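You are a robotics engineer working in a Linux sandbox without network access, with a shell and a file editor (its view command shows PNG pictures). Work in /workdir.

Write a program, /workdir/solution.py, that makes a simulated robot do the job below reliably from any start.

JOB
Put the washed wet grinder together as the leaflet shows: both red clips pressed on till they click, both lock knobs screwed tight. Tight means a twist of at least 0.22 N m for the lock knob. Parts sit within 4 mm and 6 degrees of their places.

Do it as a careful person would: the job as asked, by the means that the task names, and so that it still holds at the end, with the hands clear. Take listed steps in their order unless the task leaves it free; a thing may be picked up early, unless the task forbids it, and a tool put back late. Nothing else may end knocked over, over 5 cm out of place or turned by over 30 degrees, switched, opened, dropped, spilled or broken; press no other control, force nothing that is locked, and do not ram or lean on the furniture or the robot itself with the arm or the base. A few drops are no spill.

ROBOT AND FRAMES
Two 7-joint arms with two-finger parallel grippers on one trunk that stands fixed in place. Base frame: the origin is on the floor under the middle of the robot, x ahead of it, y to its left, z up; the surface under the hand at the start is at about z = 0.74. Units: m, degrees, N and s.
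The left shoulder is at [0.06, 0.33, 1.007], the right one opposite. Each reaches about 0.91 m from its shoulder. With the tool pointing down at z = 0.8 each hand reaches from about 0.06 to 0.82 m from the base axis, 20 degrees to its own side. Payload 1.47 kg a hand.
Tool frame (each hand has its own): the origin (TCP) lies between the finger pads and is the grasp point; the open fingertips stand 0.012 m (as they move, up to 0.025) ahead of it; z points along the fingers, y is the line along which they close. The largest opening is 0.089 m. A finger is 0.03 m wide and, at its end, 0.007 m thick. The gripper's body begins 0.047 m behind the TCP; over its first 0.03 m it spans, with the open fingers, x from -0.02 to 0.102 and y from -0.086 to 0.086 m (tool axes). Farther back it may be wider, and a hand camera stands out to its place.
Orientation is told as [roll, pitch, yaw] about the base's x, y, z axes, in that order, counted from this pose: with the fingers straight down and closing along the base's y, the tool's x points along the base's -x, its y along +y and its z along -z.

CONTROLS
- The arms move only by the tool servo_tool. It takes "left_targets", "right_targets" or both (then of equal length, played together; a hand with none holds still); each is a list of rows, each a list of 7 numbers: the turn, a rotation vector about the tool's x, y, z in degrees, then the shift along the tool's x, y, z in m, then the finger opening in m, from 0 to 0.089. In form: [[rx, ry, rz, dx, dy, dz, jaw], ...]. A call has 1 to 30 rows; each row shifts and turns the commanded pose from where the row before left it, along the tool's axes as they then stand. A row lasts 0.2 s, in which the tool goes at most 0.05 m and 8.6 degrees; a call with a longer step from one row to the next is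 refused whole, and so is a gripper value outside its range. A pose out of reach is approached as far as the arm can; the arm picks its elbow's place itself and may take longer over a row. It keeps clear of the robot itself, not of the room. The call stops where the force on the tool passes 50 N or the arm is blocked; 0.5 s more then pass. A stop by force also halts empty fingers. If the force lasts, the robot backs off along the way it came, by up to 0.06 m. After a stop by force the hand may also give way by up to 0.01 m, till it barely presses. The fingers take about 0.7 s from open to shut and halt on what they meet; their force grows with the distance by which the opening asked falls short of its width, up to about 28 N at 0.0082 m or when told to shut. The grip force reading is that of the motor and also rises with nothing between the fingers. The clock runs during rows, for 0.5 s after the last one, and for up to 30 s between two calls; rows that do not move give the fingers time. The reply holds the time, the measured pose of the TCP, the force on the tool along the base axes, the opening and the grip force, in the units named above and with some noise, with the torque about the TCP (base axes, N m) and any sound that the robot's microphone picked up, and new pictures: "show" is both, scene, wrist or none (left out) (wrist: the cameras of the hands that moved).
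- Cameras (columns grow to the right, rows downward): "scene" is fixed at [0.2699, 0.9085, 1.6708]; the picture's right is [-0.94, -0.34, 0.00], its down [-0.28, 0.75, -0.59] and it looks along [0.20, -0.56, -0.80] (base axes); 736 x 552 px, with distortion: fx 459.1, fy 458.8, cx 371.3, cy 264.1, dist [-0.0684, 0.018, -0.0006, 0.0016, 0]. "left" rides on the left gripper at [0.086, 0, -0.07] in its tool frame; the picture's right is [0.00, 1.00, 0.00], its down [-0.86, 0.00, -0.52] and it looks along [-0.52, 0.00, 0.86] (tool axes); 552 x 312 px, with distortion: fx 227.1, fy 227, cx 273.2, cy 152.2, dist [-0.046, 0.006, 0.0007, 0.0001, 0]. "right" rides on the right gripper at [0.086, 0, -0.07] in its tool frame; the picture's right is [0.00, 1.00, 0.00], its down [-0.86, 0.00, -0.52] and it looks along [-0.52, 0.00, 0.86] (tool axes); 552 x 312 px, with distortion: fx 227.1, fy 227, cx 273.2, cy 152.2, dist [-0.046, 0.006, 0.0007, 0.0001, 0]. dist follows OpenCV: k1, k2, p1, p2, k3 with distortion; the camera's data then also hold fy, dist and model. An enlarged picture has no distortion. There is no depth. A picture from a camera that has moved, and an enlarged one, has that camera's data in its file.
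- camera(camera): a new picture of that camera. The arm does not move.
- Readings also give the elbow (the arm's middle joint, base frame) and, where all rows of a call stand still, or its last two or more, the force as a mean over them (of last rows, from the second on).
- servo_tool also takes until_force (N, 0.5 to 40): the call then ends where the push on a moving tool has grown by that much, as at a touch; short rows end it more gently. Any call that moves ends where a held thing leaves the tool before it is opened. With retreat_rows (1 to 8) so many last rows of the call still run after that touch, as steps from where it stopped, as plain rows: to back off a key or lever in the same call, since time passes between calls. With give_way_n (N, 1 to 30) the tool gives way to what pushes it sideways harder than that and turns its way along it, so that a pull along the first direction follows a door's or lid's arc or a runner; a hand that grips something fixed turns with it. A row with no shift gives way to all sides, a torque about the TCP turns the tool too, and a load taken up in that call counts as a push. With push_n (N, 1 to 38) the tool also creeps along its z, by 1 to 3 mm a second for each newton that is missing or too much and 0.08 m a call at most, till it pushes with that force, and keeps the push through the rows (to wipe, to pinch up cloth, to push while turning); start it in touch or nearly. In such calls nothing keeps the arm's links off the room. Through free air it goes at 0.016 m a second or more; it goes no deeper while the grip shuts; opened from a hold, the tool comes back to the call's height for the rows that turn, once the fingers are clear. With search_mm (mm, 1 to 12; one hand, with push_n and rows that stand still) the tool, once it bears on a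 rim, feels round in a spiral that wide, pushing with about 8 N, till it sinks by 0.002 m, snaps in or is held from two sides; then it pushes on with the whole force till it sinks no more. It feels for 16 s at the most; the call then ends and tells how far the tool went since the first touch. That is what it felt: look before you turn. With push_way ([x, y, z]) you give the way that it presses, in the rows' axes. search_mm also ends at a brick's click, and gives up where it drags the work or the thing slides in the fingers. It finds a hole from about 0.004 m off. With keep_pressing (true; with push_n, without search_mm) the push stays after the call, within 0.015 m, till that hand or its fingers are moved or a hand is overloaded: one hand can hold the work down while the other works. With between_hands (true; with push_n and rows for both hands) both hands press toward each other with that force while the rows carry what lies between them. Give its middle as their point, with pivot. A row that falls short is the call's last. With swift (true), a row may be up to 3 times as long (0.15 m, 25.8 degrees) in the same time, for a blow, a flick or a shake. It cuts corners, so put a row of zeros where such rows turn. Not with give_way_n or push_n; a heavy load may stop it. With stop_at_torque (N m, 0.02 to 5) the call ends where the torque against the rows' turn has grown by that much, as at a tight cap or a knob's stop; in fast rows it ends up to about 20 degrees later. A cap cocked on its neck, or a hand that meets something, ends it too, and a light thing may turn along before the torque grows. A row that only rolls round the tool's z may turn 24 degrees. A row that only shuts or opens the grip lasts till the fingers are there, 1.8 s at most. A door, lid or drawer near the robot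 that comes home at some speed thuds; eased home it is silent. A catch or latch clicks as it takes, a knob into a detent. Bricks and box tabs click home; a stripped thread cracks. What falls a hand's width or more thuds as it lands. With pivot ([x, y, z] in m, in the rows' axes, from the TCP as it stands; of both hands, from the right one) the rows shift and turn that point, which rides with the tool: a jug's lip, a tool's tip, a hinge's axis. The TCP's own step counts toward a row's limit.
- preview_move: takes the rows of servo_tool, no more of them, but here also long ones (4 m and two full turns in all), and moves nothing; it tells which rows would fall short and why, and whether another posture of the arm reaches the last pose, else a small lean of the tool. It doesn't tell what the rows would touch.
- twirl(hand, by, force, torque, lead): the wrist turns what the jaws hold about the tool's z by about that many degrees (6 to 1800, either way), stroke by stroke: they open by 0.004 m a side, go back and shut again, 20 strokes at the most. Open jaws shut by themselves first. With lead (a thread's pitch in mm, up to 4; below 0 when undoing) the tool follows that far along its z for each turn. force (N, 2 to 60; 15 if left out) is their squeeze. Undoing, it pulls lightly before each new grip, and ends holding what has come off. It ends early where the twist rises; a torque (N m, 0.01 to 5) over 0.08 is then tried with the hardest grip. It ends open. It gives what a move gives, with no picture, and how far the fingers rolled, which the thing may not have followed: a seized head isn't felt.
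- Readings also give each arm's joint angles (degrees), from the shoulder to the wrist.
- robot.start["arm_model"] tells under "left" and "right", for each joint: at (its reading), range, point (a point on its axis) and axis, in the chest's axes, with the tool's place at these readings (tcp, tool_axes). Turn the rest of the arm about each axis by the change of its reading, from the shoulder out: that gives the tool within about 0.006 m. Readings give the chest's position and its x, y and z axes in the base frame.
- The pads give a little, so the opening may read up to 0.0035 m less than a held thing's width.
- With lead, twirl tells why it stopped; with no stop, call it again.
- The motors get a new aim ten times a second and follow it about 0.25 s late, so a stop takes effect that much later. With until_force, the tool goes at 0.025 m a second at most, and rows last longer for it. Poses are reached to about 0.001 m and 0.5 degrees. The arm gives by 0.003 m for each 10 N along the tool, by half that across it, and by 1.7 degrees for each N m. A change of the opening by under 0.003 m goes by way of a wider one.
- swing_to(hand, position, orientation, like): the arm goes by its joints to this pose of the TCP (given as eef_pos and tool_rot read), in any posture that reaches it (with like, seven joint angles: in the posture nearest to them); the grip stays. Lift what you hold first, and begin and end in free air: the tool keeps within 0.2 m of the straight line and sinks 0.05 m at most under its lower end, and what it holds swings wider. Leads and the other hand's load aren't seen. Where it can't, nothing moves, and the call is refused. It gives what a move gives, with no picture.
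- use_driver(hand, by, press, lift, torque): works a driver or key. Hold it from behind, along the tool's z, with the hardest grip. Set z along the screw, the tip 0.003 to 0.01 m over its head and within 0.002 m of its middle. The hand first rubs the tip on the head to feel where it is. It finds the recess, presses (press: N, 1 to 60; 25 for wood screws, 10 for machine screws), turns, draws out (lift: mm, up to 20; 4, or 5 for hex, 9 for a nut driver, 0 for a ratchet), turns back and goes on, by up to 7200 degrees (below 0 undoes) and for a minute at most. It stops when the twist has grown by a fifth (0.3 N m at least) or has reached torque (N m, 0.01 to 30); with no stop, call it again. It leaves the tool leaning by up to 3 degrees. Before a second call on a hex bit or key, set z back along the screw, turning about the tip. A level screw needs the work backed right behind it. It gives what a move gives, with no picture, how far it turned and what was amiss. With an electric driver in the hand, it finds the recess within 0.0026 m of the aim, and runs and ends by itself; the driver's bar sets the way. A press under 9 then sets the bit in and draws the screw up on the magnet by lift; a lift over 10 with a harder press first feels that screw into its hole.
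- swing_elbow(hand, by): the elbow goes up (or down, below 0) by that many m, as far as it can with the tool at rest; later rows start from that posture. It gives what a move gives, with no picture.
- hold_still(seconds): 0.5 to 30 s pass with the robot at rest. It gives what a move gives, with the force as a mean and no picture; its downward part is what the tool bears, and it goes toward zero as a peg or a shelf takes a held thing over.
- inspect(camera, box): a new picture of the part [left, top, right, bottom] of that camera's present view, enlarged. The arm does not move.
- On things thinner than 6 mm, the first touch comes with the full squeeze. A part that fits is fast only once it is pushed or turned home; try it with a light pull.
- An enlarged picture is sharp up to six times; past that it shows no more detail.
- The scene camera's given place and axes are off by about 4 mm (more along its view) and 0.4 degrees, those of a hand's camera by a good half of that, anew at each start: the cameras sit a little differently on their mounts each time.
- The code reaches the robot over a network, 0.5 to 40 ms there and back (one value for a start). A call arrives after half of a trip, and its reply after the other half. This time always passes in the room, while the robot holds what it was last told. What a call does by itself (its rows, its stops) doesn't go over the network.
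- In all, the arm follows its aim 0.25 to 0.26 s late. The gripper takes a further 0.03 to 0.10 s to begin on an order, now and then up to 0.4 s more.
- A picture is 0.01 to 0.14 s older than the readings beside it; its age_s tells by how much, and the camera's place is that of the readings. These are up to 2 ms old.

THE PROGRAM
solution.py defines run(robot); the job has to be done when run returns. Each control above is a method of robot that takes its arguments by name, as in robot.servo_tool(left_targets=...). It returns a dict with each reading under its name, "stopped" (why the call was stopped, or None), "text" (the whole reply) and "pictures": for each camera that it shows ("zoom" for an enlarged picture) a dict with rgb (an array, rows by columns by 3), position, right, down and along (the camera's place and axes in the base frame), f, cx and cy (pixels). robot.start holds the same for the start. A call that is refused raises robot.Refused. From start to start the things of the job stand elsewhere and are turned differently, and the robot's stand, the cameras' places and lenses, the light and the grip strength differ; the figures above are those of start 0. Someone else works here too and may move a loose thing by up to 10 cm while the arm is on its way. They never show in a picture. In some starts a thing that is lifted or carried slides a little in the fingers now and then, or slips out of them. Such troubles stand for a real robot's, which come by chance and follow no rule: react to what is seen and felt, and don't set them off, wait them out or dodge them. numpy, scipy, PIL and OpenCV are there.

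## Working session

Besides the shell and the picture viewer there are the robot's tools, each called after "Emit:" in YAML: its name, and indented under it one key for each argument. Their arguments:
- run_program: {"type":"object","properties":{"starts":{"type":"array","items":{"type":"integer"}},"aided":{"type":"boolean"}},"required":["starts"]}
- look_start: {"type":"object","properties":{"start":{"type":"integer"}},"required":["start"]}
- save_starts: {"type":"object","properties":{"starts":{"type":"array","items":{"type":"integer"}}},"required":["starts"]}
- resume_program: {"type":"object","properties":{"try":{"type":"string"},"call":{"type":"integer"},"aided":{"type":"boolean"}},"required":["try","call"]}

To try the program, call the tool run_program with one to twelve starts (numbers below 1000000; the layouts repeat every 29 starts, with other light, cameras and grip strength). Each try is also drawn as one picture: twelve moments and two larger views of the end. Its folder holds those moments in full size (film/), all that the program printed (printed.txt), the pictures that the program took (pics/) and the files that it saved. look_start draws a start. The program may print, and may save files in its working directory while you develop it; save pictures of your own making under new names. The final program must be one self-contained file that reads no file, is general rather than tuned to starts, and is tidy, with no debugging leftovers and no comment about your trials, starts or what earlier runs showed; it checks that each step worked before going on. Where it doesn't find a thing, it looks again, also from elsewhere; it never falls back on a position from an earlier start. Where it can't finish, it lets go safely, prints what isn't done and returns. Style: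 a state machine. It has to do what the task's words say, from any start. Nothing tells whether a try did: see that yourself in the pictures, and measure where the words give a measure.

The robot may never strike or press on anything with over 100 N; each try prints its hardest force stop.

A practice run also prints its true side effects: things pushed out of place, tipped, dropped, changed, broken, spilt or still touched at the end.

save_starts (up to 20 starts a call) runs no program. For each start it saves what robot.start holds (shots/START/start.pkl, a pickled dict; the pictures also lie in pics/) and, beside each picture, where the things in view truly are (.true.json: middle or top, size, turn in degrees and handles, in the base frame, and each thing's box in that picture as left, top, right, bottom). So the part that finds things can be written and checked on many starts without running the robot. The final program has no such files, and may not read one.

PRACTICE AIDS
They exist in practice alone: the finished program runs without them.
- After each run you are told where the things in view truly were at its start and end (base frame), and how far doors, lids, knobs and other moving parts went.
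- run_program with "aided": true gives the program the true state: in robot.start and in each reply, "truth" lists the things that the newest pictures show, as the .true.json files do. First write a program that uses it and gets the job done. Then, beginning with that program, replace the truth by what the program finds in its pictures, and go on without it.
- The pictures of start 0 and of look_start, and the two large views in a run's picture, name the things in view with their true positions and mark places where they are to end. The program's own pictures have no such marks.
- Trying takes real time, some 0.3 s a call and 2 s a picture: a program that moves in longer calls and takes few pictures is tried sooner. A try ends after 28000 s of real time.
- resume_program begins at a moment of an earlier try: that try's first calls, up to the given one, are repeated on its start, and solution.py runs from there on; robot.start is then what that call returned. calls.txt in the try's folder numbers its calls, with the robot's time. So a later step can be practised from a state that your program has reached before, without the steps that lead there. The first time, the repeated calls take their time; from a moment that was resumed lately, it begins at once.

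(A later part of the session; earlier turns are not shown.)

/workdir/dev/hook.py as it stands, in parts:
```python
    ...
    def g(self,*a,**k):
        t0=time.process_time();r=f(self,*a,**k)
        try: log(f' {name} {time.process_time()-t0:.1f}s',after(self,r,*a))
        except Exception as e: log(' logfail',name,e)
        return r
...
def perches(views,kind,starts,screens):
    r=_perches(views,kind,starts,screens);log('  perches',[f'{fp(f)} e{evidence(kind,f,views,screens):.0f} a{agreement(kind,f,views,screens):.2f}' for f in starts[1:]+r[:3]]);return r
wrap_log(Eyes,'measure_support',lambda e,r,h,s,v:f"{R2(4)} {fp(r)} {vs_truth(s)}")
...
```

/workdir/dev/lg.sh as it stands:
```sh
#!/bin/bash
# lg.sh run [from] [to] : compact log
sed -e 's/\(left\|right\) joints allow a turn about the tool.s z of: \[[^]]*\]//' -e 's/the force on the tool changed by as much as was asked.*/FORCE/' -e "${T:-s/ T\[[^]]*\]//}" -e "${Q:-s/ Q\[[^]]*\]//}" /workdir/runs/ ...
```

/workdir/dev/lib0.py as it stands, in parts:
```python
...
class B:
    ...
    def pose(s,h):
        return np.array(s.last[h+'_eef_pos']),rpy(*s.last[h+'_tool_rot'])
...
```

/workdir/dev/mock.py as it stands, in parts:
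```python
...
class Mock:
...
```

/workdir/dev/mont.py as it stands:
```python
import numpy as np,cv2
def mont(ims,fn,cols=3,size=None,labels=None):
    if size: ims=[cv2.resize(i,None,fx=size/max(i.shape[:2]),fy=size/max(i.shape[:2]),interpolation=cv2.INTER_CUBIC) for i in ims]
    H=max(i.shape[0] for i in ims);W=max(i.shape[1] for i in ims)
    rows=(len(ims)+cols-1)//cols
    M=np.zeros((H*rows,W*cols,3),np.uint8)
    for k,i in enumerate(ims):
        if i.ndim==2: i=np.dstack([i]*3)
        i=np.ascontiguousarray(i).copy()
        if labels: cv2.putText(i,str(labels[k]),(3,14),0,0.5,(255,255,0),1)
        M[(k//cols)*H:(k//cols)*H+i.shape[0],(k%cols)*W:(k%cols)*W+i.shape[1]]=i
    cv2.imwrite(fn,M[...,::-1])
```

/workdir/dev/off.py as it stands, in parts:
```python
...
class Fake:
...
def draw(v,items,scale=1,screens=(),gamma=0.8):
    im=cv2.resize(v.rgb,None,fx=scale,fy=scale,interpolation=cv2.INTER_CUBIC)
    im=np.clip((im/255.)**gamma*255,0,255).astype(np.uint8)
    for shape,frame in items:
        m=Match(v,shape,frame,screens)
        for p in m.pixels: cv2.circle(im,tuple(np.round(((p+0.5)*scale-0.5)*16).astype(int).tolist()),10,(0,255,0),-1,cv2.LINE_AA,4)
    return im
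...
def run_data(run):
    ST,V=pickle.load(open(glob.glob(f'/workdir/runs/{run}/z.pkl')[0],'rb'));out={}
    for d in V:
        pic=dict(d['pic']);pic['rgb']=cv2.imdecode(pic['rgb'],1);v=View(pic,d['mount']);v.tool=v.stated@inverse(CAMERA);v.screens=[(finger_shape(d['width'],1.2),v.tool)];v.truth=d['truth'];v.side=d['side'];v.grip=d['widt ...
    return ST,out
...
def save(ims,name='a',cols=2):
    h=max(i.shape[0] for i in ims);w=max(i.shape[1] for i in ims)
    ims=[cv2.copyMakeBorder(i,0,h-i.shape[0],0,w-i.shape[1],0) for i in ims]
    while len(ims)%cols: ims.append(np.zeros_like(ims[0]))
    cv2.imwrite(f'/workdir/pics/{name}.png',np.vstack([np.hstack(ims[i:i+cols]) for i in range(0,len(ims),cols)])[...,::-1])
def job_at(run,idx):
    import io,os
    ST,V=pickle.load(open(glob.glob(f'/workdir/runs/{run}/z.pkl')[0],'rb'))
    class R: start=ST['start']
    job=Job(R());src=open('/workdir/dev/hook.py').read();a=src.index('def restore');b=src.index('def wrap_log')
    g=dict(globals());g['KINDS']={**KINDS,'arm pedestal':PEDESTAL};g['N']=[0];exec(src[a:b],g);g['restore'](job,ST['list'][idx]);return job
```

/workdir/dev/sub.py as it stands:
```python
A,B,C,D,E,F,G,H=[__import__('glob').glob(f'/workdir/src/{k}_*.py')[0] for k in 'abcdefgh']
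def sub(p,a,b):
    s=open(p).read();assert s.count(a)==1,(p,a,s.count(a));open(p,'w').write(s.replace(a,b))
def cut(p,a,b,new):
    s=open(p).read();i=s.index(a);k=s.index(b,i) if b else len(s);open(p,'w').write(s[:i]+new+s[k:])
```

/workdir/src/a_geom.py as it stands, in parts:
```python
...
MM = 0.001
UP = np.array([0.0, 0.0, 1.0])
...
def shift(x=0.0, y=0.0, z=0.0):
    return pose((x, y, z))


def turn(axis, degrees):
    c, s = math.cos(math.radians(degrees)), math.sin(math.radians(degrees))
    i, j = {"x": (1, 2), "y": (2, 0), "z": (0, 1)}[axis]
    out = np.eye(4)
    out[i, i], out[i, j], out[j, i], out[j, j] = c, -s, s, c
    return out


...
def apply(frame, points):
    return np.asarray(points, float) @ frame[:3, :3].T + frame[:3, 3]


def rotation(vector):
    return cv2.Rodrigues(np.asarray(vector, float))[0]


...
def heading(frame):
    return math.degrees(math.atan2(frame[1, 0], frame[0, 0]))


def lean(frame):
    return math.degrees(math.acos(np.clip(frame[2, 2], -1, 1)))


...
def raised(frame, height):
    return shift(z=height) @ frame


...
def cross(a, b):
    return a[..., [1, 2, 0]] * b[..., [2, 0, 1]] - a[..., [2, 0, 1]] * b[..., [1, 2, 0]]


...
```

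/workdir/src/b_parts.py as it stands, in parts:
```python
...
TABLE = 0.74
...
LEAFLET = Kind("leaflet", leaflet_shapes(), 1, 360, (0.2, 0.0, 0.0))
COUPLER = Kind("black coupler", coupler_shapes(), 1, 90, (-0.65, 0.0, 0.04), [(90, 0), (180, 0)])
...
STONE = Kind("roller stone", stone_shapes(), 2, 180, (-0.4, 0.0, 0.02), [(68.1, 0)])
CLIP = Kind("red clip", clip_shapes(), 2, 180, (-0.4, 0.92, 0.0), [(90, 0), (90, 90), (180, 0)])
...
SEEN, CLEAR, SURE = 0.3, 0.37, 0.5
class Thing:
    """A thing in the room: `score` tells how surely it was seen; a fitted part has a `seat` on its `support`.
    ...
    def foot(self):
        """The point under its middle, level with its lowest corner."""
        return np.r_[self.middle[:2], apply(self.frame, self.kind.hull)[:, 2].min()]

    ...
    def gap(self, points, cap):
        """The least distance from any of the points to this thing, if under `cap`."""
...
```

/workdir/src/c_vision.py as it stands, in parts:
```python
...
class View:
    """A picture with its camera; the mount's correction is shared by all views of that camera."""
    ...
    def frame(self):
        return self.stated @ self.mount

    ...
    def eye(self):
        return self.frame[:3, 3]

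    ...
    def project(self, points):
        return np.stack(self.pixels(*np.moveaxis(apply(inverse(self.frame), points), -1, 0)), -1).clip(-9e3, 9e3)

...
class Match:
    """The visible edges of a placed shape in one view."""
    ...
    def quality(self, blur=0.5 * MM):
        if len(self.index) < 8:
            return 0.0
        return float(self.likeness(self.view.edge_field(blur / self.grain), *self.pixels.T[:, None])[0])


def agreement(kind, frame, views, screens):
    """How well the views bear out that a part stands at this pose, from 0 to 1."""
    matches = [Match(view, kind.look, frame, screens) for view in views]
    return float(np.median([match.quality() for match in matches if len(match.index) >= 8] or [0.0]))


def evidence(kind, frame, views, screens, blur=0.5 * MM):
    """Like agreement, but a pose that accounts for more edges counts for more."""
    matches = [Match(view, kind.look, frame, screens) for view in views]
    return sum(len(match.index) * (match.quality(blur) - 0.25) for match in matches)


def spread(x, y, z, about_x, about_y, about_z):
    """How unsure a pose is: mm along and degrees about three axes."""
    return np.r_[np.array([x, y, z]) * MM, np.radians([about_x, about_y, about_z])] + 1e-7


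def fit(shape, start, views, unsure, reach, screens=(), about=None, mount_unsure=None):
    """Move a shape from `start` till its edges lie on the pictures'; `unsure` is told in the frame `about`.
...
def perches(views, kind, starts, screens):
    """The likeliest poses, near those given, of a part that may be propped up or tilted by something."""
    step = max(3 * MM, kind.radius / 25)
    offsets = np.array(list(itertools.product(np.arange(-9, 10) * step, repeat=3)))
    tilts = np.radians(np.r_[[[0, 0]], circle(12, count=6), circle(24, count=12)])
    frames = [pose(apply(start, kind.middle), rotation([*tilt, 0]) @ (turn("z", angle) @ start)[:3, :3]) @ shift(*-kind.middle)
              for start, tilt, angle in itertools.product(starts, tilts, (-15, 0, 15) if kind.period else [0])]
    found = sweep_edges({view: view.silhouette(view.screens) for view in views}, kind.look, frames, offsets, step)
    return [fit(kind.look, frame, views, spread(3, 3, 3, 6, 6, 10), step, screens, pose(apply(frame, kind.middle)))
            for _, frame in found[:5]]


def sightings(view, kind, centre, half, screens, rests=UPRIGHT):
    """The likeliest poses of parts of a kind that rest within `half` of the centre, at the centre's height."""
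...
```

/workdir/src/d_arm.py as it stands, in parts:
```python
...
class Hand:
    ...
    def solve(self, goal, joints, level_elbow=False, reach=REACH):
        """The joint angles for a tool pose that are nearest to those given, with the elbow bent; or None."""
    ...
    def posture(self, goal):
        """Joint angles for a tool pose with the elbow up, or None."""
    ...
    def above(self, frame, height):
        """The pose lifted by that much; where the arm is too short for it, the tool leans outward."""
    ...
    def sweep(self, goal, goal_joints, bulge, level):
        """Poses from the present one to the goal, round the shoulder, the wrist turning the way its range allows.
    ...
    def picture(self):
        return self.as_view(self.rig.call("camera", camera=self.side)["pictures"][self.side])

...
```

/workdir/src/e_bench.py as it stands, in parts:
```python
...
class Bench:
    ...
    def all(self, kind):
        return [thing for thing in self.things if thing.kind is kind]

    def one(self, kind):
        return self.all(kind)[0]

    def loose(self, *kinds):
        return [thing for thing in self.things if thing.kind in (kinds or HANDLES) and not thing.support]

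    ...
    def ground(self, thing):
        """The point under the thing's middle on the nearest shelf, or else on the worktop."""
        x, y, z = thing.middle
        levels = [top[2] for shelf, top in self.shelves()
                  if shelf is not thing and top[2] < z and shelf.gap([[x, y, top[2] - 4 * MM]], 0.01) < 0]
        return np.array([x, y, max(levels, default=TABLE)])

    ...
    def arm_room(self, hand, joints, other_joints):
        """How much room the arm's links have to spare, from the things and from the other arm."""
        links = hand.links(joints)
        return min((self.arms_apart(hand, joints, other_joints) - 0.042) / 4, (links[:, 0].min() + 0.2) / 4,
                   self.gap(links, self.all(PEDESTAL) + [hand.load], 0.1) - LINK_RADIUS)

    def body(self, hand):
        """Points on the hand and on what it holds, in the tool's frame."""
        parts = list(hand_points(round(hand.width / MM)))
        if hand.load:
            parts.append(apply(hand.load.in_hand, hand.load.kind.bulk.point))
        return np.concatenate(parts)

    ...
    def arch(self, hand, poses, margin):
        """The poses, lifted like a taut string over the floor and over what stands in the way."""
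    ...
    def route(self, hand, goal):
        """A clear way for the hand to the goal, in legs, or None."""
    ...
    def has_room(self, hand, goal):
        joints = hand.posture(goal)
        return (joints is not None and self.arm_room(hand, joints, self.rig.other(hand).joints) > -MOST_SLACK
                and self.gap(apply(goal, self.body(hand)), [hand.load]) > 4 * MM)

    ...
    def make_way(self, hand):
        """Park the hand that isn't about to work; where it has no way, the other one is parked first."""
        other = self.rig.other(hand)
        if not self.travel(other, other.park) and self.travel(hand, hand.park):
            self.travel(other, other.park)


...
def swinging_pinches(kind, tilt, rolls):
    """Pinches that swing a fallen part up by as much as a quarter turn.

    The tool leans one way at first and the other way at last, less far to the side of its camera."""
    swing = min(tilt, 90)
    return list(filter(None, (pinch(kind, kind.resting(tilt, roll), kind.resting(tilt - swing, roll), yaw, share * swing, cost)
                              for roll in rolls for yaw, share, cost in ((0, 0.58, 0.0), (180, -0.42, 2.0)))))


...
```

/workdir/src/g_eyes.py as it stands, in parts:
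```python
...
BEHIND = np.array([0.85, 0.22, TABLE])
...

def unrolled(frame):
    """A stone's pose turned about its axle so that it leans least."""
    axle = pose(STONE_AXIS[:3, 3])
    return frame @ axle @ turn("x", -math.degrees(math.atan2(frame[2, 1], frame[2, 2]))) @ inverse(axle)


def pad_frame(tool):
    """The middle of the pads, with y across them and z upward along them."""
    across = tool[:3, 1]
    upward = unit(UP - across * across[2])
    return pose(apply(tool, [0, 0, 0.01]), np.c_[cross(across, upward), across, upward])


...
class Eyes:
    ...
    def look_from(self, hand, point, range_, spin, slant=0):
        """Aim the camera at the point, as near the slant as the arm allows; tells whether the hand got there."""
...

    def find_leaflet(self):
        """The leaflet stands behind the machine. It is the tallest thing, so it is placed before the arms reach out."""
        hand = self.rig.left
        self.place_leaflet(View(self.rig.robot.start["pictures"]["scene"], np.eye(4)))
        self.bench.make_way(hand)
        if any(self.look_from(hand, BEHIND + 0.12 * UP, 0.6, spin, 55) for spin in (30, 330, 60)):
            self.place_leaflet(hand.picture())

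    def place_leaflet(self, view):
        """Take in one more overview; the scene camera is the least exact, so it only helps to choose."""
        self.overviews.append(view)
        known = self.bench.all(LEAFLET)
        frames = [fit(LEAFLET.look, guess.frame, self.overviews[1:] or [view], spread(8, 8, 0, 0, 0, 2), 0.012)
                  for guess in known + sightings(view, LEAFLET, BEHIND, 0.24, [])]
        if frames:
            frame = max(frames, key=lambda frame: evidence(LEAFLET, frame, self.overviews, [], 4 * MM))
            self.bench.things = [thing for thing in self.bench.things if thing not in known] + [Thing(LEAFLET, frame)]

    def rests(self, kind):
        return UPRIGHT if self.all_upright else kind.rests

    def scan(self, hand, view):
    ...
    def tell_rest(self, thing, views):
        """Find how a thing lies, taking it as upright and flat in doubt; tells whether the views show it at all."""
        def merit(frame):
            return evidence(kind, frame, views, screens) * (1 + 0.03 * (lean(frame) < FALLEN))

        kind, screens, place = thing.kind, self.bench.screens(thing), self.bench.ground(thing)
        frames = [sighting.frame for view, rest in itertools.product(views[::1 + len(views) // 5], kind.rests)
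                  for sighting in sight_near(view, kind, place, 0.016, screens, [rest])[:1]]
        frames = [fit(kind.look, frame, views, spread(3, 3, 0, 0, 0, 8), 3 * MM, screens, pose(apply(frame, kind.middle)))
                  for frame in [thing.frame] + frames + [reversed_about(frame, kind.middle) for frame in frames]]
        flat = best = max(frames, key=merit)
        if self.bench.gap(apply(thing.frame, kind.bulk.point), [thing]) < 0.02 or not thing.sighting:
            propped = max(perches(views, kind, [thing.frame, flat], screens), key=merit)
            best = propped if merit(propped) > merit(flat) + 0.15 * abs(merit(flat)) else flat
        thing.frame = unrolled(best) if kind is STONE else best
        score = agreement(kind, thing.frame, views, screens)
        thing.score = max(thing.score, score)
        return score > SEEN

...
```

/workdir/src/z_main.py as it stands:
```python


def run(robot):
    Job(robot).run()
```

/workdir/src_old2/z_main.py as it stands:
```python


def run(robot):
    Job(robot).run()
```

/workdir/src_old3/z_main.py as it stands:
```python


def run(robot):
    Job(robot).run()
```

```bash
cd /workdir; W=200 dev/lg.sh 029_start4 499 545; grep -n "clip" runs/024_start4/log.txt | grep -E "measure_|sight_closely" | head -12 | cut -c1-200;  W=200 dev/lg.sh 029_start2 383 419 | grep -v servo
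```

```text
 PLAN 1s red clip left cost 5.2 pitch 2  from [500.1 101.6 181.2] h89.1 l1.5 to [500.5 102.2 172.4] h89.9 l0.1
== approach #75 n404 real 646 cpu 56
  405 t543 servo l n1  p[490.8 117.5 287.0] F[0.0 -0.1 -0.4] w35.8 g0 
  406 t545 servo l n7  p[499.2 104.0 296.0] F[0.2 0.6 0.2] w35.8 g0 
  407 t546 servo l n1  p[499.3 104.3 295.8] F[-0.4 -0.7 -0.7] w35.8 g0 
  408 t547 servo l n1  p[499.3 104.3 295.8] F[0.5 0.6 -1.3] w35.8 g0 
 measure_fitted 0.1s [0.78] [500.4 101.4 180.7] h89.3 l0.9 true [499.0 101.0 182.0] h-31.0 l0.0 tilt90
  410 t550 servo l n13 {'until_force': 7} p[500.4 104.5 234.8] F[0.3 0.2 0.1] w35.8 g0 
  411 t551 servo l n1  p[500.5 104.5 235.2] F[-0.2 -0.1 -1.2] w35.8 g0 
  412 t552 servo l n1  p[500.5 104.4 235.2] F[-0.6 0.3 -0.1] w35.8 g0 
 measure_fitted 0.1s [0.85] [500.0 101.0 180.5] h89.3 l2.8 true [499.0 101.0 182.0] h-31.0 l0.0 tilt90
== take #76 n413 real 659 cpu 57
  414 t554 servo l n7 {'until_force': 7} p[499.3 105.3 209.2] F[0.3 -0.2 0.2] w35.8 g0 
  415 t555 servo l n1  p[499.4 105.5 209.3] F[-0.9 -0.4 -0.2] w26.7 g20 
  416 t556 servo l n1  p[499.3 105.5 209.3] F[0.4 0.1 -0.4] w26.7 g20 
 measure_grip 0.0s [499.5 100.3 180.6] h89.2 l2.8 true [499.0 101.0 182.0] h-88.0 l0.0 tilt90
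== lift #77 n417 real 663 cpu 57
  418 t557 servo l n4  p[500.2 105.8 234.7] F[0.6 0.6 -0.2] w26.7 g20 
== carry #78 n418 real 664 cpu 57
  419 t558 servo l n3  p[500.4 106.5 277.3] F[0.1 -0.5 -0.5] w26.7 g20 
  420 t559 servo l n1  p[500.6 106.7 277.0] F[1.0 0.3 -0.1] w26.7 g20 
 measure_slide 0.0s [0.85 0.83 0.83] slide [0.0 -0.0 0.0][-0.0 0.0 -0.0] at [500.4 102.5 248.0] h89.9 l0.4 true [499.0 103.0 249.0] h-95.0 l0.0 tilt93
  422 t560 servo l n1  p[500.2 106.3 277.0] F[-0.6 0.0 -0.3] w26.7 g19 
  425 t562 servo l n9 {'until_force': 7} p[499.9 106.8 232.3] F[0.0 -0.1 0.3] w26.7 g20 
== align #79 n425 real 672 cpu 57
  426 t563 servo l n1  p[500.0 106.7 232.7] F[0.5 0.1 -0.4] w26.7 g20 
 measure_slide 0.0s [0.86 0.84 0.84] slide [0.0 -0.0 0.0][0.0 0.0 0.0] at [500.3 103.3 203.6] h89.9 l0.5 true [500.0 104.0 205.0] h-95.0 l0.0 tilt93
  428 t564 servo l n1  p[500.1 107.1 232.5] F[0.2 0.2 -0.3] w26.7 g20 
 measure_support 0.3s [0.7  0.74 0.75 0.77] [500.0 181.7 120.1] h-90.2 l0.1 true [499.0 181.0 120.0] h-90.0 l0.0 tilt0
== insert #80 n430 real 675 cpu 57
  431 t565 servo l n2 {'until_force': 7} p[499.4 106.2 224.7] F[0.1 -0.8 -0.3] w26.7 g19 
  432 t566 servo l n1 {'until_force': 7} p[500.1 106.5 219.7] F[0.1 -0.6 0.5] w26.7 g20 
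  433 t566 servo l n1 {'until_force': 7} p[500.1 106.5 215.5] F[-0.5 0.2 0.5] w26.7 g19 
  434 t569 servo l n14 {'until_force': 6} p[500.2 105.0 204.2] F[-0.8 0.0 3.1] w26.7 g20 stopped in row 10 (left hand): FORCE
  435 t570 servo l n1  p[499.9 105.3 204.3] F[-0.6 0.5 2.9] w26.7 g20 
 shortfall 2.3
== settle #81 n435 real 683 cpu 57
== click #82 n435 real 683 cpu 57
  436 t572 servo l n8 {'until_force': 9} p[500.8 103.1 201.6] F[-0.9 -2.7 9.9] w26.7 g20 
 shortfall -0.4
== retry #83 n436 real 687 cpu 57
  437 t573 servo l n5 {'until_force': 15} p[500.3 105.5 216.0] F[-0.4 0.0 0.2] w26.7 g20 
== carry #84 n437 real 689 cpu 57
  438 t575 servo l n4  p[499.4 105.4 279.1] F[-0.7 0.8 -0.1] w26.7 g20 
  439 t576 servo l n1  p[499.3 105.4 278.7] F[0.3 -0.1 -0.4] w26.7 g20 
 measure_slide 0.0s [0.84 0.82 0.82] slide [0.0 -0.0 0.0][0.0 -0.0 0.0] at [499.0 101.7 249.7] h89.8 l0.4 true [498.0 102.0 251.0] h-88.0 l0.0 tilt93
  441 t576 servo l n1  p[499.1 105.3 278.8] F[-1.4 -1.4 0.0] w26.7 g20 
114: sight_closely 0.1s red clip 0.83 q0.83 m0.4 s1.00 [307.7 127.4 -0.0] h108.5 l0.0 true [307.0 127.0 0.0] h108.0 l0.0 tilt0
115: sight_closely 0.1s red clip 0.87 q0.87 m0.8 s1.00 [387.6 -95.3 -0.0] h-75.6 l0.0 true [387.0 -95.0 0.0] h-76.0 l0.0 tilt0
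222: sight_closely 0.1s red clip 0.89 q0.89 m1.2 s1.00 [308.3 127.4 -0.0] h108.6 l0.0 true [307.0 127.0 0.0] h108.0 l0.0 tilt0
225: sight_closely 0.1s red clip 0.87 q0.89 m1.7 s1.00 [308.2 127.5 -0.0] h108.5 l0.0 true [307.0 127.0 0.0] h108.0 l0.0 tilt0
== search #63 n323 real 515 cpu 25
  327 t433 swing l n0 {'by': 0.15} p[409.7 170.3 277.5] F[-0.3 0.3 -0.2] w88.6 g0 left hand out of reach, approached as far as the arm can: row 1
 sight_closely 0.1s red clip 0.84 q0.84 m0.4 s1.00 [356.1 23.3 -0.0] h155.8 l0.0 true [357.0 25.0 0.0] h156.0 l0.0 tilt0
 sight_closely 0.1s red clip 0.85 q0.85 m0.5 s1.00 [298.4 -23.8 -0.0] h111.0 l0.0 true [299.0 -22.0 0.0] h111.0 l0.0 tilt0
 sight_closely 0.0s lock knob 0.72 q0.72 m0.5 s1.00 [477.8 -343.2 0.0] h89.0 l0.0 true [478.0 -342.0 0.0] h92.0 l0.0 tilt0
 scan 7.9s ['lock knob']
  334 t443 swing l n0 {'by': 0.15} p[408.9 171.7 277.4] F[-0.4 0.1 -0.7] w88.6 g0 left hand out of reach, approached as far as the arm can: row 1
 scan 7.0s ['lock knob']
 sight_closely 0.2s lock knob 0.27 q0.40 m2.8 s0.93 [503.9 66.1 242.6] h-0.0 l50.8 true [443.0 155.0 316.0] h-13.0 l0.0 tilt1
 scan 8.8s ['lock knob']
 scan 4.9s ['lock knob']

    roller stone 1.00 [476.0 -84.0 0.0] h88.0 l0.0 true [476.0 -84.0 0.0] h88.0 l0.0 tilt0
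    green wiper 1.00 [655.0 652.2 0.0] h-64.0 l0.0 true [655.0 652.2 0.0] h-64.0 l0.0 tilt0
    roller stone 1.00 [487.0 -235.0 0.0] h84.0 l0.0 true [487.0 -235.0 0.0] h84.0 l0.0 tilt0
    green wiper 1.00 [293.1 618.5 0.0] h-74.0 l0.0 true [293.1 618.5 0.0] h-74.0 l0.0 tilt0
    red clip 0.84 [356.1 23.3 -0.0] h155.8 l0.0 true [357.0 25.0 0.0] h156.0 l0.0 tilt0
    red clip 0.85 [298.4 -23.8 -0.0] h111.0 l0.0 true [299.0 -22.0 0.0] h111.0 l0.0 tilt0
    lock knob 0.72 [477.8 -343.2 0.0] h92.0 l0.0 true [478.0 -342.0 0.0] h92.0 l0.0 tilt0
    grinder base 1.00 [500.2 178.5 -0.2] h-90.0 l0.0 true [500.0 179.0 0.0] h-90.0 l0.0 tilt0
    leaflet 1.00 [765.6 179.9 0.0] h-87.0 l0.0 true [765.6 179.9 0.0] h-87.0 l0.0 tilt0 missing ['lock knob']
== choose #64 n347 real 593 cpu 54
 PLAN 0s lock knob right cost 3.1 pitch 0  from [477.8 -343.2 0.0] h92.0 l0.0 to [467.2 6.6 234.9] h90.0 l0.0
```

```bash
cd /workdir; export OMP_NUM_THREADS=1 OPENBLAS_NUM_THREADS=1; cat > /tmp/a.py <<'E'
exec(open('/workdir/dev/off.py').read())
ST,V=run_data('029_start59');ks=sorted(V)
T=shift(.6442,.1534,TABLE)@turn('z',-74)
ims=[]
for k in ks[:2]:
    v=V[k];G=sightings(v,LEAFLET,BEHIND,0.24,[])
    print(k,[(g.frame[:2,3].round(3),round(heading(g.frame)),round(g.quality,2)) for g in G],Match(v,LEAFLET.look,T).quality(.004),Match(v,LEAFLET.look,T).quality(.01))
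    ims.append(draw(v,[(LEAFLET.look,T)]))
ST,V=run_data('029_start2');ks=[k for k in sorted(V) if 323<k<350]
for k in ks:
    print(k,[(t['centre'],t['tilt']) for t in V[k].truth if t['name']=='lock knob'])
ims+=[V[k].rgb for k in ks if V[k].lens[0]][:2]
save(ims)
E
python /tmp/a.py
```

```text
9 [(array([0.643, 0.149]), -74, 0.55)] 0.4898897707462311 0.5606509447097778
15 [(array([0.615, 0.241]), -91, 0.54), (array([0.576, 0.321]), -56, 0.3)] 0.5365435481071472 0.5329858660697937
330 [([0.091, -0.201, 0.061], 90), ([0.478, -0.342, 0.751], 0), ([0.288, 0.03, 0.783], 100), ([0.443, 0.155, 1.067], 1), ([0.399, -0.354, 0.775], 1), ([0.398, -0.354, 0.751], 1)]
331 [([0.091, -0.201, 0.061], 90), ([0.478, -0.342, 0.751], 0), ([0.288, 0.03, 0.783], 100), ([0.443, 0.155, 1.067], 1), ([0.399, -0.354, 0.775], 1), ([0.398, -0.354, 0.751], 1)]
332 [([0.091, -0.201, 0.061], 90), ([0.478, -0.342, 0.751], 0), ([0.288, 0.03, 0.783], 100), ([0.443, 0.155, 1.067], 1), ([0.399, -0.354, 0.775], 1), ([0.398, -0.354, 0.751], 1)]
333 [([0.091, -0.201, 0.061], 90), ([0.478, -0.342, 0.751], 0), ([0.288, 0.03, 0.783], 100), ([0.443, 0.155, 1.067], 1), ([0.399, -0.354, 0.775], 1), ([0.398, -0.354, 0.751], 1)]
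338 [([0.091, -0.201, 0.061], 90), ([0.478, -0.342, 0.751], 0), ([0.288, 0.03, 0.783], 100), ([0.443, 0.155, 1.067], 1), ([0.399, -0.354, 0.775], 1), ([0.398, -0.354, 0.751], 1)]
342 [([0.091, -0.201, 0.061], 90), ([0.478, -0.342, 0.751], 0), ([0.288, 0.03, 0.783], 100), ([0.443, 0.155, 1.067], 1), ([0.399, -0.354, 0.775], 1), ([0.398, -0.354, 0.751], 1)]
343 [([0.091, -0.201, 0.061], 90), ([0.478, -0.342, 0.751], 0), ([0.288, 0.03, 0.783], 100), ([0.443, 0.155, 1.067], 1), ([0.399, -0.354, 0.775], 1), ([0.398, -0.354, 0.751], 1)]
347 [([0.091, -0.201, 0.061], 90), ([0.478, -0.342, 0.751], 0), ([0.288, 0.03, 0.783], 100), ([0.443, 0.155, 1.067], 1), ([0.399, -0.354, 0.775], 1), ([0.398, -0.354, 0.751], 1)]
```

View /workdir/pics/a.png

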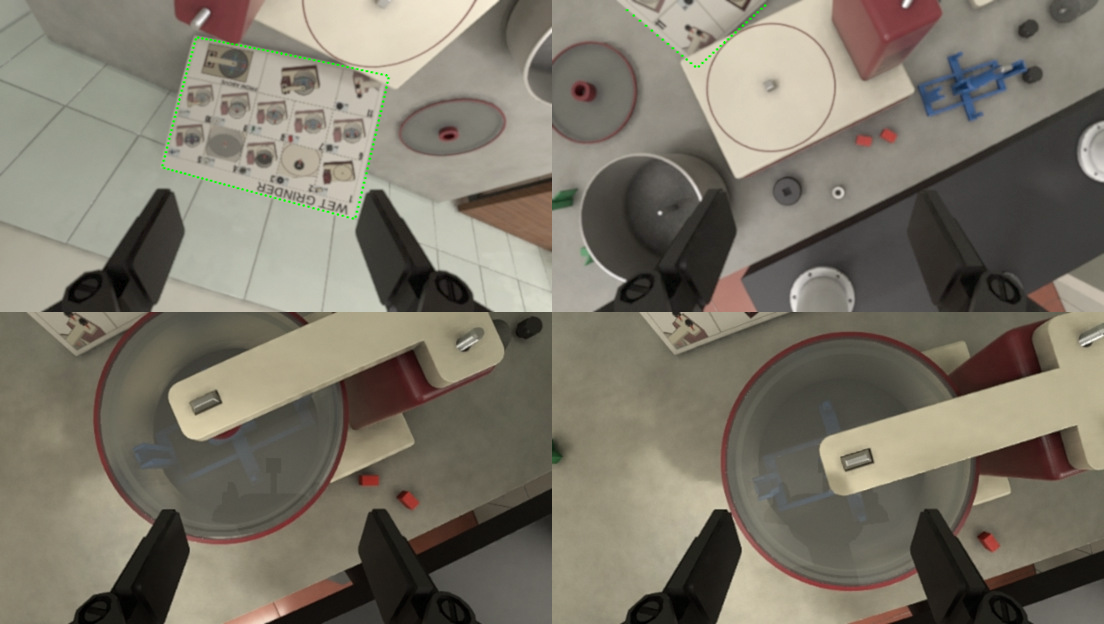

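```bash
cd /workdir; export OMP_NUM_THREADS=1 OPENBLAS_NUM_THREADS=1; cat > /tmp/a.py <<'E'
exec(open('/workdir/dev/off.py').read())
ST,V=run_data('029_start59');ks=sorted(V)
T=shift(.6442,.1534,TABLE)@turn('z',-74);P=shift(.526,.214,TABLE)@turn('z',-94.8)
sc=View(Fake(59).start['pictures']['scene'],np.eye(4));v=V[ks[0]]
g=sightings(v,LEAFLET,BEHIND,0.24,[])[0].frame
f=fit(LEAFLET.look,g,[v],spread(8,8,0,0,0,2),0.012)
for n,F in(('true',T),('phantom',P),('guess',g),('fit',f)):
    print(n,F[:2,3].round(3),round(heading(F),1),[(len(m.index),round(m.quality(.004),2),round(m.quality(.01),2)) for m in (Match(x,LEAFLET.look,F) for x in(sc,v))])
save([draw(sc,[(LEAFLET.look,T),(LEAFLET.look,P)],2)[200:800,300:1100],draw(v,[(LEAFLET.look,f),(LEAFLET.look,P)],1.5)])
E
python /tmp/a.py; Q="s/xxx//" W=200 dev/lg.sh 029_start0 359 372
```

```text
true [0.644 0.153] -74.0 [(219, 0.02, 0.02), (144, 0.49, 0.56)]
phantom [0.526 0.214] -94.8 [(219, 0.33, 0.33), (106, 0.02, -0.0)]
guess [0.643 0.149] -74.2 [(219, -0.02, 0.0), (144, 0.61, 0.59)]
fit [0.643 0.149] -74.1 [(219, -0.02, -0.0), (144, 0.61, 0.59)]
 tell_rest 3.8s black coupler views 6 0.72 [234.1 15.6 16.0] h71.7 l180.0 z[-0.0 -0.0 -1.0] up[-0.0 -0.0 -1.0] true [234.0 15.0 0.0] h162.0 l0.0 tilt180
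== choose #45 n310 real 469 cpu 50
 PLAN 4s black coupler right cost 17.4 pitch 52 RELAY from [234.1 15.6 16.0] h71.7 l180.0 to [231.1 21.9 28.1] h-60.0 l90.0
== approach #46 n310 real 473 cpu 54
  311 t448 servo l n11  p[402.1 276.9 311.1] F[-0.1 0.2 0.3] w89.0 g0 Q[38.9 -28.9 -23.7 127.7 -11.0 79.2 62.9] 
  312 t449 swing l n0 {'by': 0.15} p[401.8 276.8 310.8] F[-0.7 0.5 0.9] w89.0 g0 Q[21.5 -26.4 -10.1 128.0 -4.3 78.2 56.4] left hand out of reach, approached as far as the arm can: row 1
  313 t451 servo l n6  p[387.6 441.5 341.4] F[0.4 -0.5 0.5] w89.0 g0 Q[17.6 -30.2 -27.0 122.8 -13.6 84.5 14.2] 
  314 t452 swing l n0 {'by': 0.15} p[387.7 441.2 341.4] F[-0.3 -0.2 0.2] w89.0 g0 Q[6.9 -27.9 -19.2 122.9 -9.3 83.5 10.0] left hand out of reach, approached as far as the arm can: row 1
  315 t453 servo l n5  p[331.3 548.6 360.1] F[0.2 0.2 -1.5] w89.0 g0 Q[5.8 -31.2 -32.2 118.6 -15.9 88.5 -22.5] 
  316 t454 swing l n0 {'by': 0.15} p[331.5 548.6 360.6] F[-0.1 -0.1 0.2] w89.0 g0 Q[-0.9 -29.2 -27.8 118.6 -13.1 87.8 -25.4] left hand out of reach, approached as far as the arm can: row 1
  317 t455 servo r n1  p[329.6 -378.2 401.6] F[0.5 -0.8 0.3] w64.6 g0 Q[9.0 -38.1 -11.4 120.6 -7.2 96.9 -1.0] 
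!! SETBACK there is no way to the black coupler
== recover #47 n317 real 485 cpu 55
  318 t457 servo r n3  p[329.6 -378.2 401.6] F[0.1 0.3 0.1] w64.6 g0 Q[9.0 -38.1 -11.4 120.6 -7.2 96.9 -1.0] 
```

View /workdir/pics/a.png

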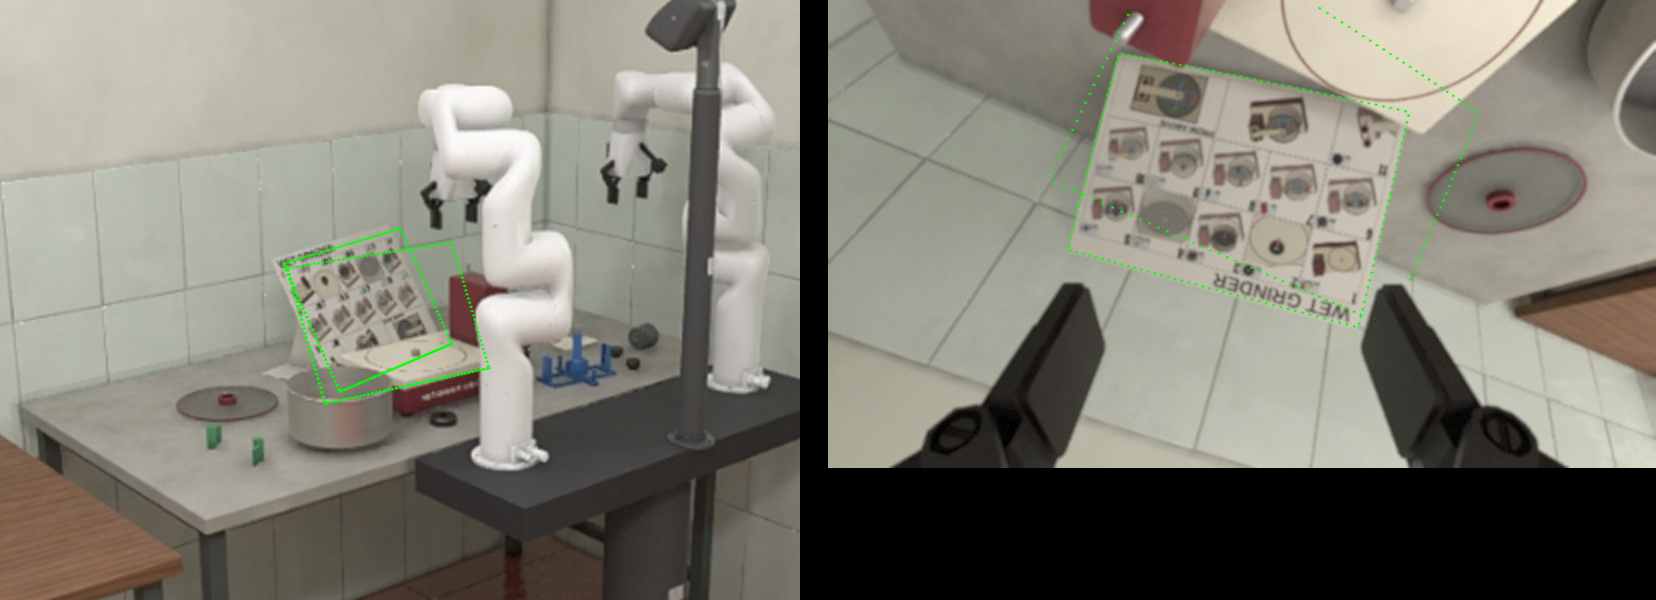

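```bash
cd /workdir; export OMP_NUM_THREADS=1 OPENBLAS_NUM_THREADS=1; cat > /tmp/e.py <<'E'
exec(open('/workdir/dev/sub.py').read())
cut(G,'    def find_leaflet','    def rests','''    def find_leaflet(self):
        """The leaflet stands behind the machine. It is the tallest thing, so it is placed before the arms reach out."""
        hand = self.rig.left
        self.bench.make_way(hand)
        for spin in (30, 60, 330, 300):
            if self.look_from(hand, BEHIND + 0.12 * UP, 0.6, spin, 55) and self.place_leaflet(hand.picture()):
                return

    def place_leaflet(self, view):
        """Fit the leaflet to this overview and the earlier ones together; tells whether it shows clearly in this one."""
        self.overviews.append(view)
        known = self.bench.all(LEAFLET)
        frames = [fit(LEAFLET.look, guess.frame, self.overviews, spread(8, 8, 0, 0, 0, 2), 0.012)
                  for guess in known + sightings(view, LEAFLET, BEHIND, 0.3, [])]
        if not frames:
            return False
        frame = max(frames, key=lambda frame: evidence(LEAFLET, frame, self.overviews, [], 4 * MM))
        self.bench.things = [thing for thing in self.bench.things if thing not in known] + [Thing(LEAFLET, frame)]
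        return Match(view, LEAFLET.look, frame).quality(4 * MM) > CLEAR

''')
sub(C,'''    return [fit(kind.look, frame, views, spread(3, 3, 3, 6, 6, 10), step, screens, pose(apply(frame, kind.middle)))
            for _, frame in found[:5]]
''','''    best = max((refined(frame) for _, frame in found[:5]), key=lambda frame: evidence(kind, frame, views, screens))
    return [refined(best @ shift(*kind.middle) @ turn("y", tilt) @ turn("z", twist) @ shift(*-kind.middle))
            for tilt in range(0, 360 if len(kind.rests) > 1 else 1, 90) for twist in range(0, 90 if kind is COUPLER else 1, 30)]
''')
sub(C,'''    """The likeliest poses, near those given, of a part that may be propped up or tilted by something."""
''','''    """The likeliest pose, near those given, of a part that may be propped up; and the same with each other side up."""
    def refined(frame):
        return fit(kind.look, frame, views, spread(3, 3, 3, 6, 6, 10), step, screens, pose(apply(frame, kind.middle)))

''')
sub(E,'    swing = min(tilt, 90)\n','    swing = tilt - 90 if tilt > 130 else min(tilt, 90)\n')
sub('/workdir/dev/hook.py','for f in starts[1:]+r[:3]]','for f in starts[1:]+sorted(r,key=lambda f:-evidence(kind,f,views,screens))[:3]]')
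E
python /tmp/e.py; cat > /tmp/rest.py <<'E'
exec(open('/workdir/dev/off.py').read())
_p=perches
def perches(views,kind,starts,screens):
    r=_p(views,kind,starts,screens);print('    ',[f'l{lean(f):.0f} e{evidence(kind,f,views,screens):.0f}' for f in starts[1:]+r]);return r
for run in sorted(glob.glob('/workdir/runs/'+sys.argv[1])):
    name=run.split('/')[-1]
    ST,V=run_data(name)
    L=ST['list']
    for i,S in enumerate(L[:-1]):
        if S['state']!='examine': continue
        n0,n1=S['n'],L[i+1]['n']
        views=[V[k] for k in sorted(V) if n0<k<=n1]
        if not views: print(name,i,'no views');continue
        job=job_at(name,i)
        ups=[t for t in job.bench.loose() if t.upset]
        thing=min(ups,key=lambda t:np.linalg.norm(views[0].project(t.middle)-[views[0].width/2,views[0].height/2]))
        thing.sighting=thing.score>0
        t0=time.time();ok=job.eyes.tell_rest(thing,views)
        T=[t for t in views[-1].truth if t['name']==thing.kind.name]
        tt=min(T,key=lambda t:np.linalg.norm(t['centre']-thing.middle)) if T else None
        print(name,i,thing.kind.name,len(views),ok,'score %.2f lean %.0f'%(thing.score,lean(thing.frame)),'true tilt',tt and tt['tilt'],tt and np.round(1000*(tt['centre']-thing.middle),1),'%.0fs'%(time.time()-t0),flush=True)
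        if thing.kind is CLIP: save([v.rgb for v in views],'a',3)
E
python /tmp/rest.py '029_start[024]' > /tmp/o1 2>&1 & python /tmp/rest.py '024_start[458]' > /tmp/o2 2>&1; wait; cat /tmp/o1 /tmp/o2
```

```text
     ['l0 e676', 'l0 e705', 'l0 e613', 'l0 e612', 'l88 e-92', 'l87 e-96', 'l87 e-96', 'l180 e497', 'l180 e486', 'l180 e486', 'l88 e-97', 'l88 e-100', 'l88 e-99']
029_start0 10 black coupler 6 True score 0.82 lean 0 true tilt 0 [-0.7 -0.9  1.2] 9s
     ['l180 e-24', 'l18 e666', 'l18 e582', 'l18 e574', 'l92 e-106', 'l91 e-111', 'l92 e-119', 'l162 e432', 'l162 e415', 'l162 e411', 'l86 e-110', 'l86 e-112', 'l86 e-106']
029_start0 17 black coupler 6 True score 0.77 lean 18 true tilt 18 [-0.2 -0.5  0.5] 8s
     ['l180 e47', 'l154 e406', 'l154 e378', 'l154 e364', 'l111 e-106', 'l111 e-107', 'l111 e-107', 'l27 e678', 'l27 e585', 'l27 e617', 'l66 e-121', 'l66 e-124', 'l66 e-121']
029_start0 24 black coupler 6 True score 0.79 lean 27 true tilt 26 [-0.  -0.5  0.2] 8s
029_start0 34 black coupler 6 False score 0.66 lean 180 true tilt 180 [-8.   1.6  0. ] 3s
029_start0 44 black coupler 6 True score 0.72 lean 180 true tilt 180 [-0.1 -0.6  0. ] 4s
     ['l0 e-87', 'l0 e639']
029_start2 49 drum lid 6 True score 0.81 lean 0 true tilt 0 [0.3 1.4 0.8] 2s
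     ['l0 e-36', 'l1 e821']
029_start2 56 lock arm 6 True score 0.81 lean 1 true tilt 0 [0.5 0.7 1.5] 4s
     ['l0 e5', 'l26 e249', 'l80 e-61', 'l163 e-23', 'l103 e-40']
029_start2 70 lock knob 6 True score 0.62 lean 26 true tilt 26 [0.4 1.6 0.1] 5s
029_start4 9 black coupler 6 True score 0.82 lean 0 true tilt 0 [-0.8  0.3  0. ] 4s
     ['l0 e565', 'l0 e527', 'l88 e-267', 'l177 e-321', 'l92 e-326']
029_start4 59 green wiper 6 True score 0.72 lean 0 true tilt 0 [-0.6 -0.3  0. ] 10s
     ['l0 e34', 'l0 e567', 'l89 e-273', 'l180 e-260', 'l93 e-310']
029_start4 66 green wiper 6 True score 0.71 lean 0 true tilt 0 [-0.3 -0.8  0.8] 9s
     ['l0 e59', 'l1 e443', 'l90 e489', 'l179 e379', 'l90 e542']
029_start4 73 red clip 6 True score 0.81 lean 90 true tilt 90 [-1. -0. -0.] 5s
024_start4 12 lock knob 4 True score 0.64 lean 51 true tilt 50 [-1.4 -0.1 -0.7] 4s
024_start4 24 lock knob 4 True score 0.63 lean 0 true tilt 0 [-1.1 -0.7  0. ] 4s
024_start4 42 no views
024_start4 46 no views
024_start4 50 no views
024_start4 54 no views
024_start4 58 no views
024_start4 62 no views
024_start4 66 no views
024_start4 70 no views
024_start4 74 no views
     ['l90 e135', 'l90 e152', 'l167 e15', 'l90 e174', 'l13 e-23']
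024_start5 12 white bush 4 True score 0.77 lean 90 true tilt 90 [-0.3 -0.6  0.3] 3s
024_start5 24 white bush 4 True score 0.87 lean 0 true tilt 180 [-0.4 -0.3  0. ] 2s
024_start5 35 green wiper 4 True score 0.67 lean 90 true tilt 90 [-0.2 -0.   0.4] 8s
024_start5 51 green wiper 4 True score 0.61 lean 90 true tilt 90 [-0.9 -0.8  0.4] 8s
024_start8 12 red clip 2 True score 0.78 lean 180 true tilt 180 [ 1.2 -0.9  0.5] 1s
024_start8 24 red clip 4 True score 0.82 lean 90 true tilt 90 [ 0.8 -0.8 -0.4] 4s
024_start8 36 red clip 4 True score 0.83 lean 90 true tilt 90 [ 0.3 -0.2 -0.4] 4s
024_start8 48 red clip 4 True score 0.84 lean 0 true tilt 0 [ 1.4 -1.1  0. ] 4s
024_start8 60 red clip 4 True score 0.83 lean 0 true tilt 0 [ 1.  -0.9  0. ] 4s
```

```bash
cd /workdir; export OMP_NUM_THREADS=1 OPENBLAS_NUM_THREADS=1; cat > /tmp/e.py <<'E'
exec(open('/workdir/dev/sub.py').read())
cut(G,'def unrolled(','def pad_frame(','''def squared(kind, frame):
    """A stone is rolled upright about its axle, and a part within a few degrees of a way to rest is laid exactly so."""
    axes = frame[:3, :3] @ rotation([-math.atan2(frame[2, 1], frame[2, 2]) * (kind is STONE), 0, 0])
    ups = [axes @ (rest @ turn("z", angle))[2, :3] for rest in kind.rests for angle in range(0, 360, kind.period or 2)]
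    up = max(ups, key=lambda way: way[2])
    if up[2] > math.cos(math.radians(4)):
        axes = rotation(cross(up, UP)) @ axes
    return pose(apply(frame, kind.middle), axes) @ shift(*-kind.middle)


''')
cut(G,'        flat = best = max(frames, key=merit)','        score = agreement(kind, thing.frame','''        crowded = self.bench.gap(apply(thing.frame, kind.bulk.point), [thing]) < 0.02
        expected, thing.frame = thing.frame, max(frames, key=merit)
        if crowded:
            propped = max(perches(views, kind, [expected, thing.frame], screens), key=merit)
            if merit(propped) > 1.15 * max(0.0, merit(thing.frame)):
                thing.frame = squared(kind, propped)
                thing.frame = raised(thing.frame, max(0.0, self.bench.ground(thing)[2] - thing.foot[2]))
''')
E
python /tmp/e.py; cat > /tmp/a.py <<'E'
exec(open('/workdir/dev/mock.py').read())
job=job_at('029_start0',47);m=Mock(job);mv=job.move;h=mv.hand;b=job.bench
for more in (.06,.03,0):
    g=h.above(mv.thing.frame@mv.grip.frame,mv.grip.depth+.012+more);q=h.posture(g)
    print(more,q is not None and (np.degrees(q).round(),b.arm_room(h,q,job.rig.left.joints)),b.gap(apply(g,b.body(h))),b.has_room(h,g),bool(b.has_room(h,g) and b.route(h,g)))
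    if b.has_room(h,g):
        for lv in(True,False):
            P=b.arch(h,h.sweep(g,q,0,lv),.014);print(' ',lv,P and (len(P),max(p[2,3] for p in P)-TABLE))
            j=h.joints
            for p in P or []:
                j=h.solve(p,j)
                if j is None: print('none');break
                print('   ',np.degrees(j).round(),round(b.arm_room(h,j,job.rig.left.joints),3))
        break
E
python /tmp/rest.py '029_start[024]' > /tmp/o1 2>&1 & python /tmp/a.py; wait; grep -v "^   " /tmp/o1
```

```text
0.06 (array([ 52.,   8.,  -2., 175., -21., -55.,  -1.]), 0.04000000000000001) 0.04 True False
  True (29, np.float64(0.4016187326283034))
    [  9. -38. -11. 120.  -7.  97.  -1.] 0.02
    [ 10. -39. -11. 123.  -7.  94.  -2.] 0.019
    [ 11. -41. -10. 126.  -6.  90.  -2.] 0.018
    [ 12. -42.  -9. 129.  -6.  87.  -3.] 0.017
    [ 13. -43.  -9. 132.  -5.  83.  -4.] 0.016
    [ 15. -44.  -8. 135.  -5.  80.  -4.] 0.015
    [ 16. -46.  -7. 137.  -4.  76.  -5.] 0.015
    [ 17. -47.  -7. 140.  -4.  73.  -6.] 0.014
    [ 19. -48.  -6. 143.  -3.  69.  -7.] 0.014
    [ 20. -49.  -6. 146.  -2.  65.  -8.] 0.013
    [ 22. -50.  -5. 149.  -1.  62.  -9.] 0.013
    [ 23. -50.  -5. 151.  -0.  58. -10.] 0.013
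    [ 25. -51.  -4. 154.   1.  54. -10.] 0.014
    [ 27. -51.  -4. 156.   2.  50. -11.] 0.014
    [ 29. -52.  -4. 159.   3.  46. -12.] 0.014
    [ 31. -52.  -4. 162.   4.  42. -14.] 0.008
    [ 34. -52.  -3. 164.   5.  37. -15.] 0.002
    [ 37. -51.  -3. 166.   6.  32. -16.] -0.003
    [ 40. -50.  -4. 168.   8.  27. -17.] -0.008
    [ 43. -49.  -4. 171.   9.  22. -18.] -0.012
    [ 47. -47.  -5. 173.  11.  16. -20.] -0.017
    [ 52. -45.  -6. 174.  12.  10. -21.] -0.021
none
  False (29, np.float64(0.4016187326283034))
    [  9. -38. -11. 120.  -7.  97.  -1.] 0.02
    [ 10. -39. -11. 123.  -7.  94.  -2.] 0.019
    [ 11. -41. -10. 126.  -6.  90.  -2.] 0.018
    [ 12. -42.  -9. 129.  -6.  87.  -3.] 0.017
    [ 13. -43.  -8. 132.  -6.  83.  -4.] 0.016
    [ 15. -44.  -8. 135.  -5.  80.  -4.] 0.015
    [ 16. -46.  -7. 137.  -4.  76.  -5.] 0.015
    [ 17. -47.  -7. 140.  -4.  73.  -6.] 0.014
    [ 19. -48.  -6. 143.  -3.  69.  -7.] 0.014
    [ 20. -49.  -5. 146.  -2.  65.  -8.] 0.013
    [ 22. -50.  -5. 149.  -1.  62.  -8.] 0.013
    [ 23. -50.  -5. 151.  -1.  58.  -9.] 0.013
    [ 25. -51.  -4. 154.   0.  54. -10.] 0.013
    [ 27. -51.  -4. 157.   1.  50. -11.] 0.014
    [ 29. -52.  -3. 159.   2.  46. -12.] 0.014
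    [ 31. -52.  -3. 162.   4.  42. -13.] 0.008
    [ 34. -52.  -3. 164.   5.  37. -14.] 0.002
    [ 37. -51.  -3. 166.   6.  32. -15.] -0.003
    [ 40. -50.  -3. 169.   7.  27. -17.] -0.008
    [ 43. -49.  -4. 171.   9.  22. -18.] -0.012
    [ 47. -47.  -5. 173.  10.  16. -19.] -0.016
    [ 52. -45.  -6. 174.  12.  10. -21.] -0.021
none
029_start0 10 black coupler 6 True score 0.82 lean 0 true tilt 0 [-0.7 -0.9  1.2] 8s
029_start0 17 black coupler 6 True score 0.77 lean 18 true tilt 18 [-0.2 -0.5  0.5] 7s
029_start0 24 black coupler 6 True score 0.79 lean 27 true tilt 26 [-0.  -0.5  0.2] 8s
029_start0 34 black coupler 6 False score 0.66 lean 180 true tilt 180 [-8.   1.6  0. ] 4s
029_start0 44 black coupler 6 True score 0.72 lean 180 true tilt 180 [-0.1 -0.6  0. ] 4s
029_start2 49 drum lid 6 True score 0.81 lean 0 true tilt 0 [0.3 1.4 0.8] 2s
029_start2 56 lock arm 6 True score 0.80 lean 0 true tilt 0 [0.5 0.7 1.5] 6s
029_start2 70 lock knob 6 True score 0.62 lean 26 true tilt 26 [0.4 1.6 0.1] 8s
029_start4 9 black coupler 6 True score 0.82 lean 0 true tilt 0 [-0.8  0.3  0. ] 5s
029_start4 59 green wiper 6 True score 0.72 lean 0 true tilt 0 [-0.6 -0.3  0. ] 14s
029_start4 66 green wiper 6 True score 0.71 lean 0 true tilt 0 [-0.3 -0.8  0.8] 11s
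029_start4 73 red clip 6 True score 0.81 lean 90 true tilt 90 [-1. -0. -0.] 5s
```

```bash
cd /workdir; rm -rf src_old7; cp -r src src_old7; python dev/build.py --stop 'N[0]>1500'; python -c "import ast;ast.parse(open('solution.py').read())"; tail -n1 runs/027_start{43,58,62,63,65}/printed.txt
```

```text
==> runs/027_start43/printed.txt <==
open seats 0 calls 828 real 5327 cpu 399

==> runs/027_start58/printed.txt <==
open seats 0 calls 718 real 4806 cpu 292

==> runs/027_start62/printed.txt <==
open seats 0 calls 672 real 4832 cpu 330

==> runs/027_start63/printed.txt <==
open seats 0 calls 772 real 5272 cpu 396

==> runs/027_start65/printed.txt <==
open seats 0 calls 791 real 5068 cpu 370
```

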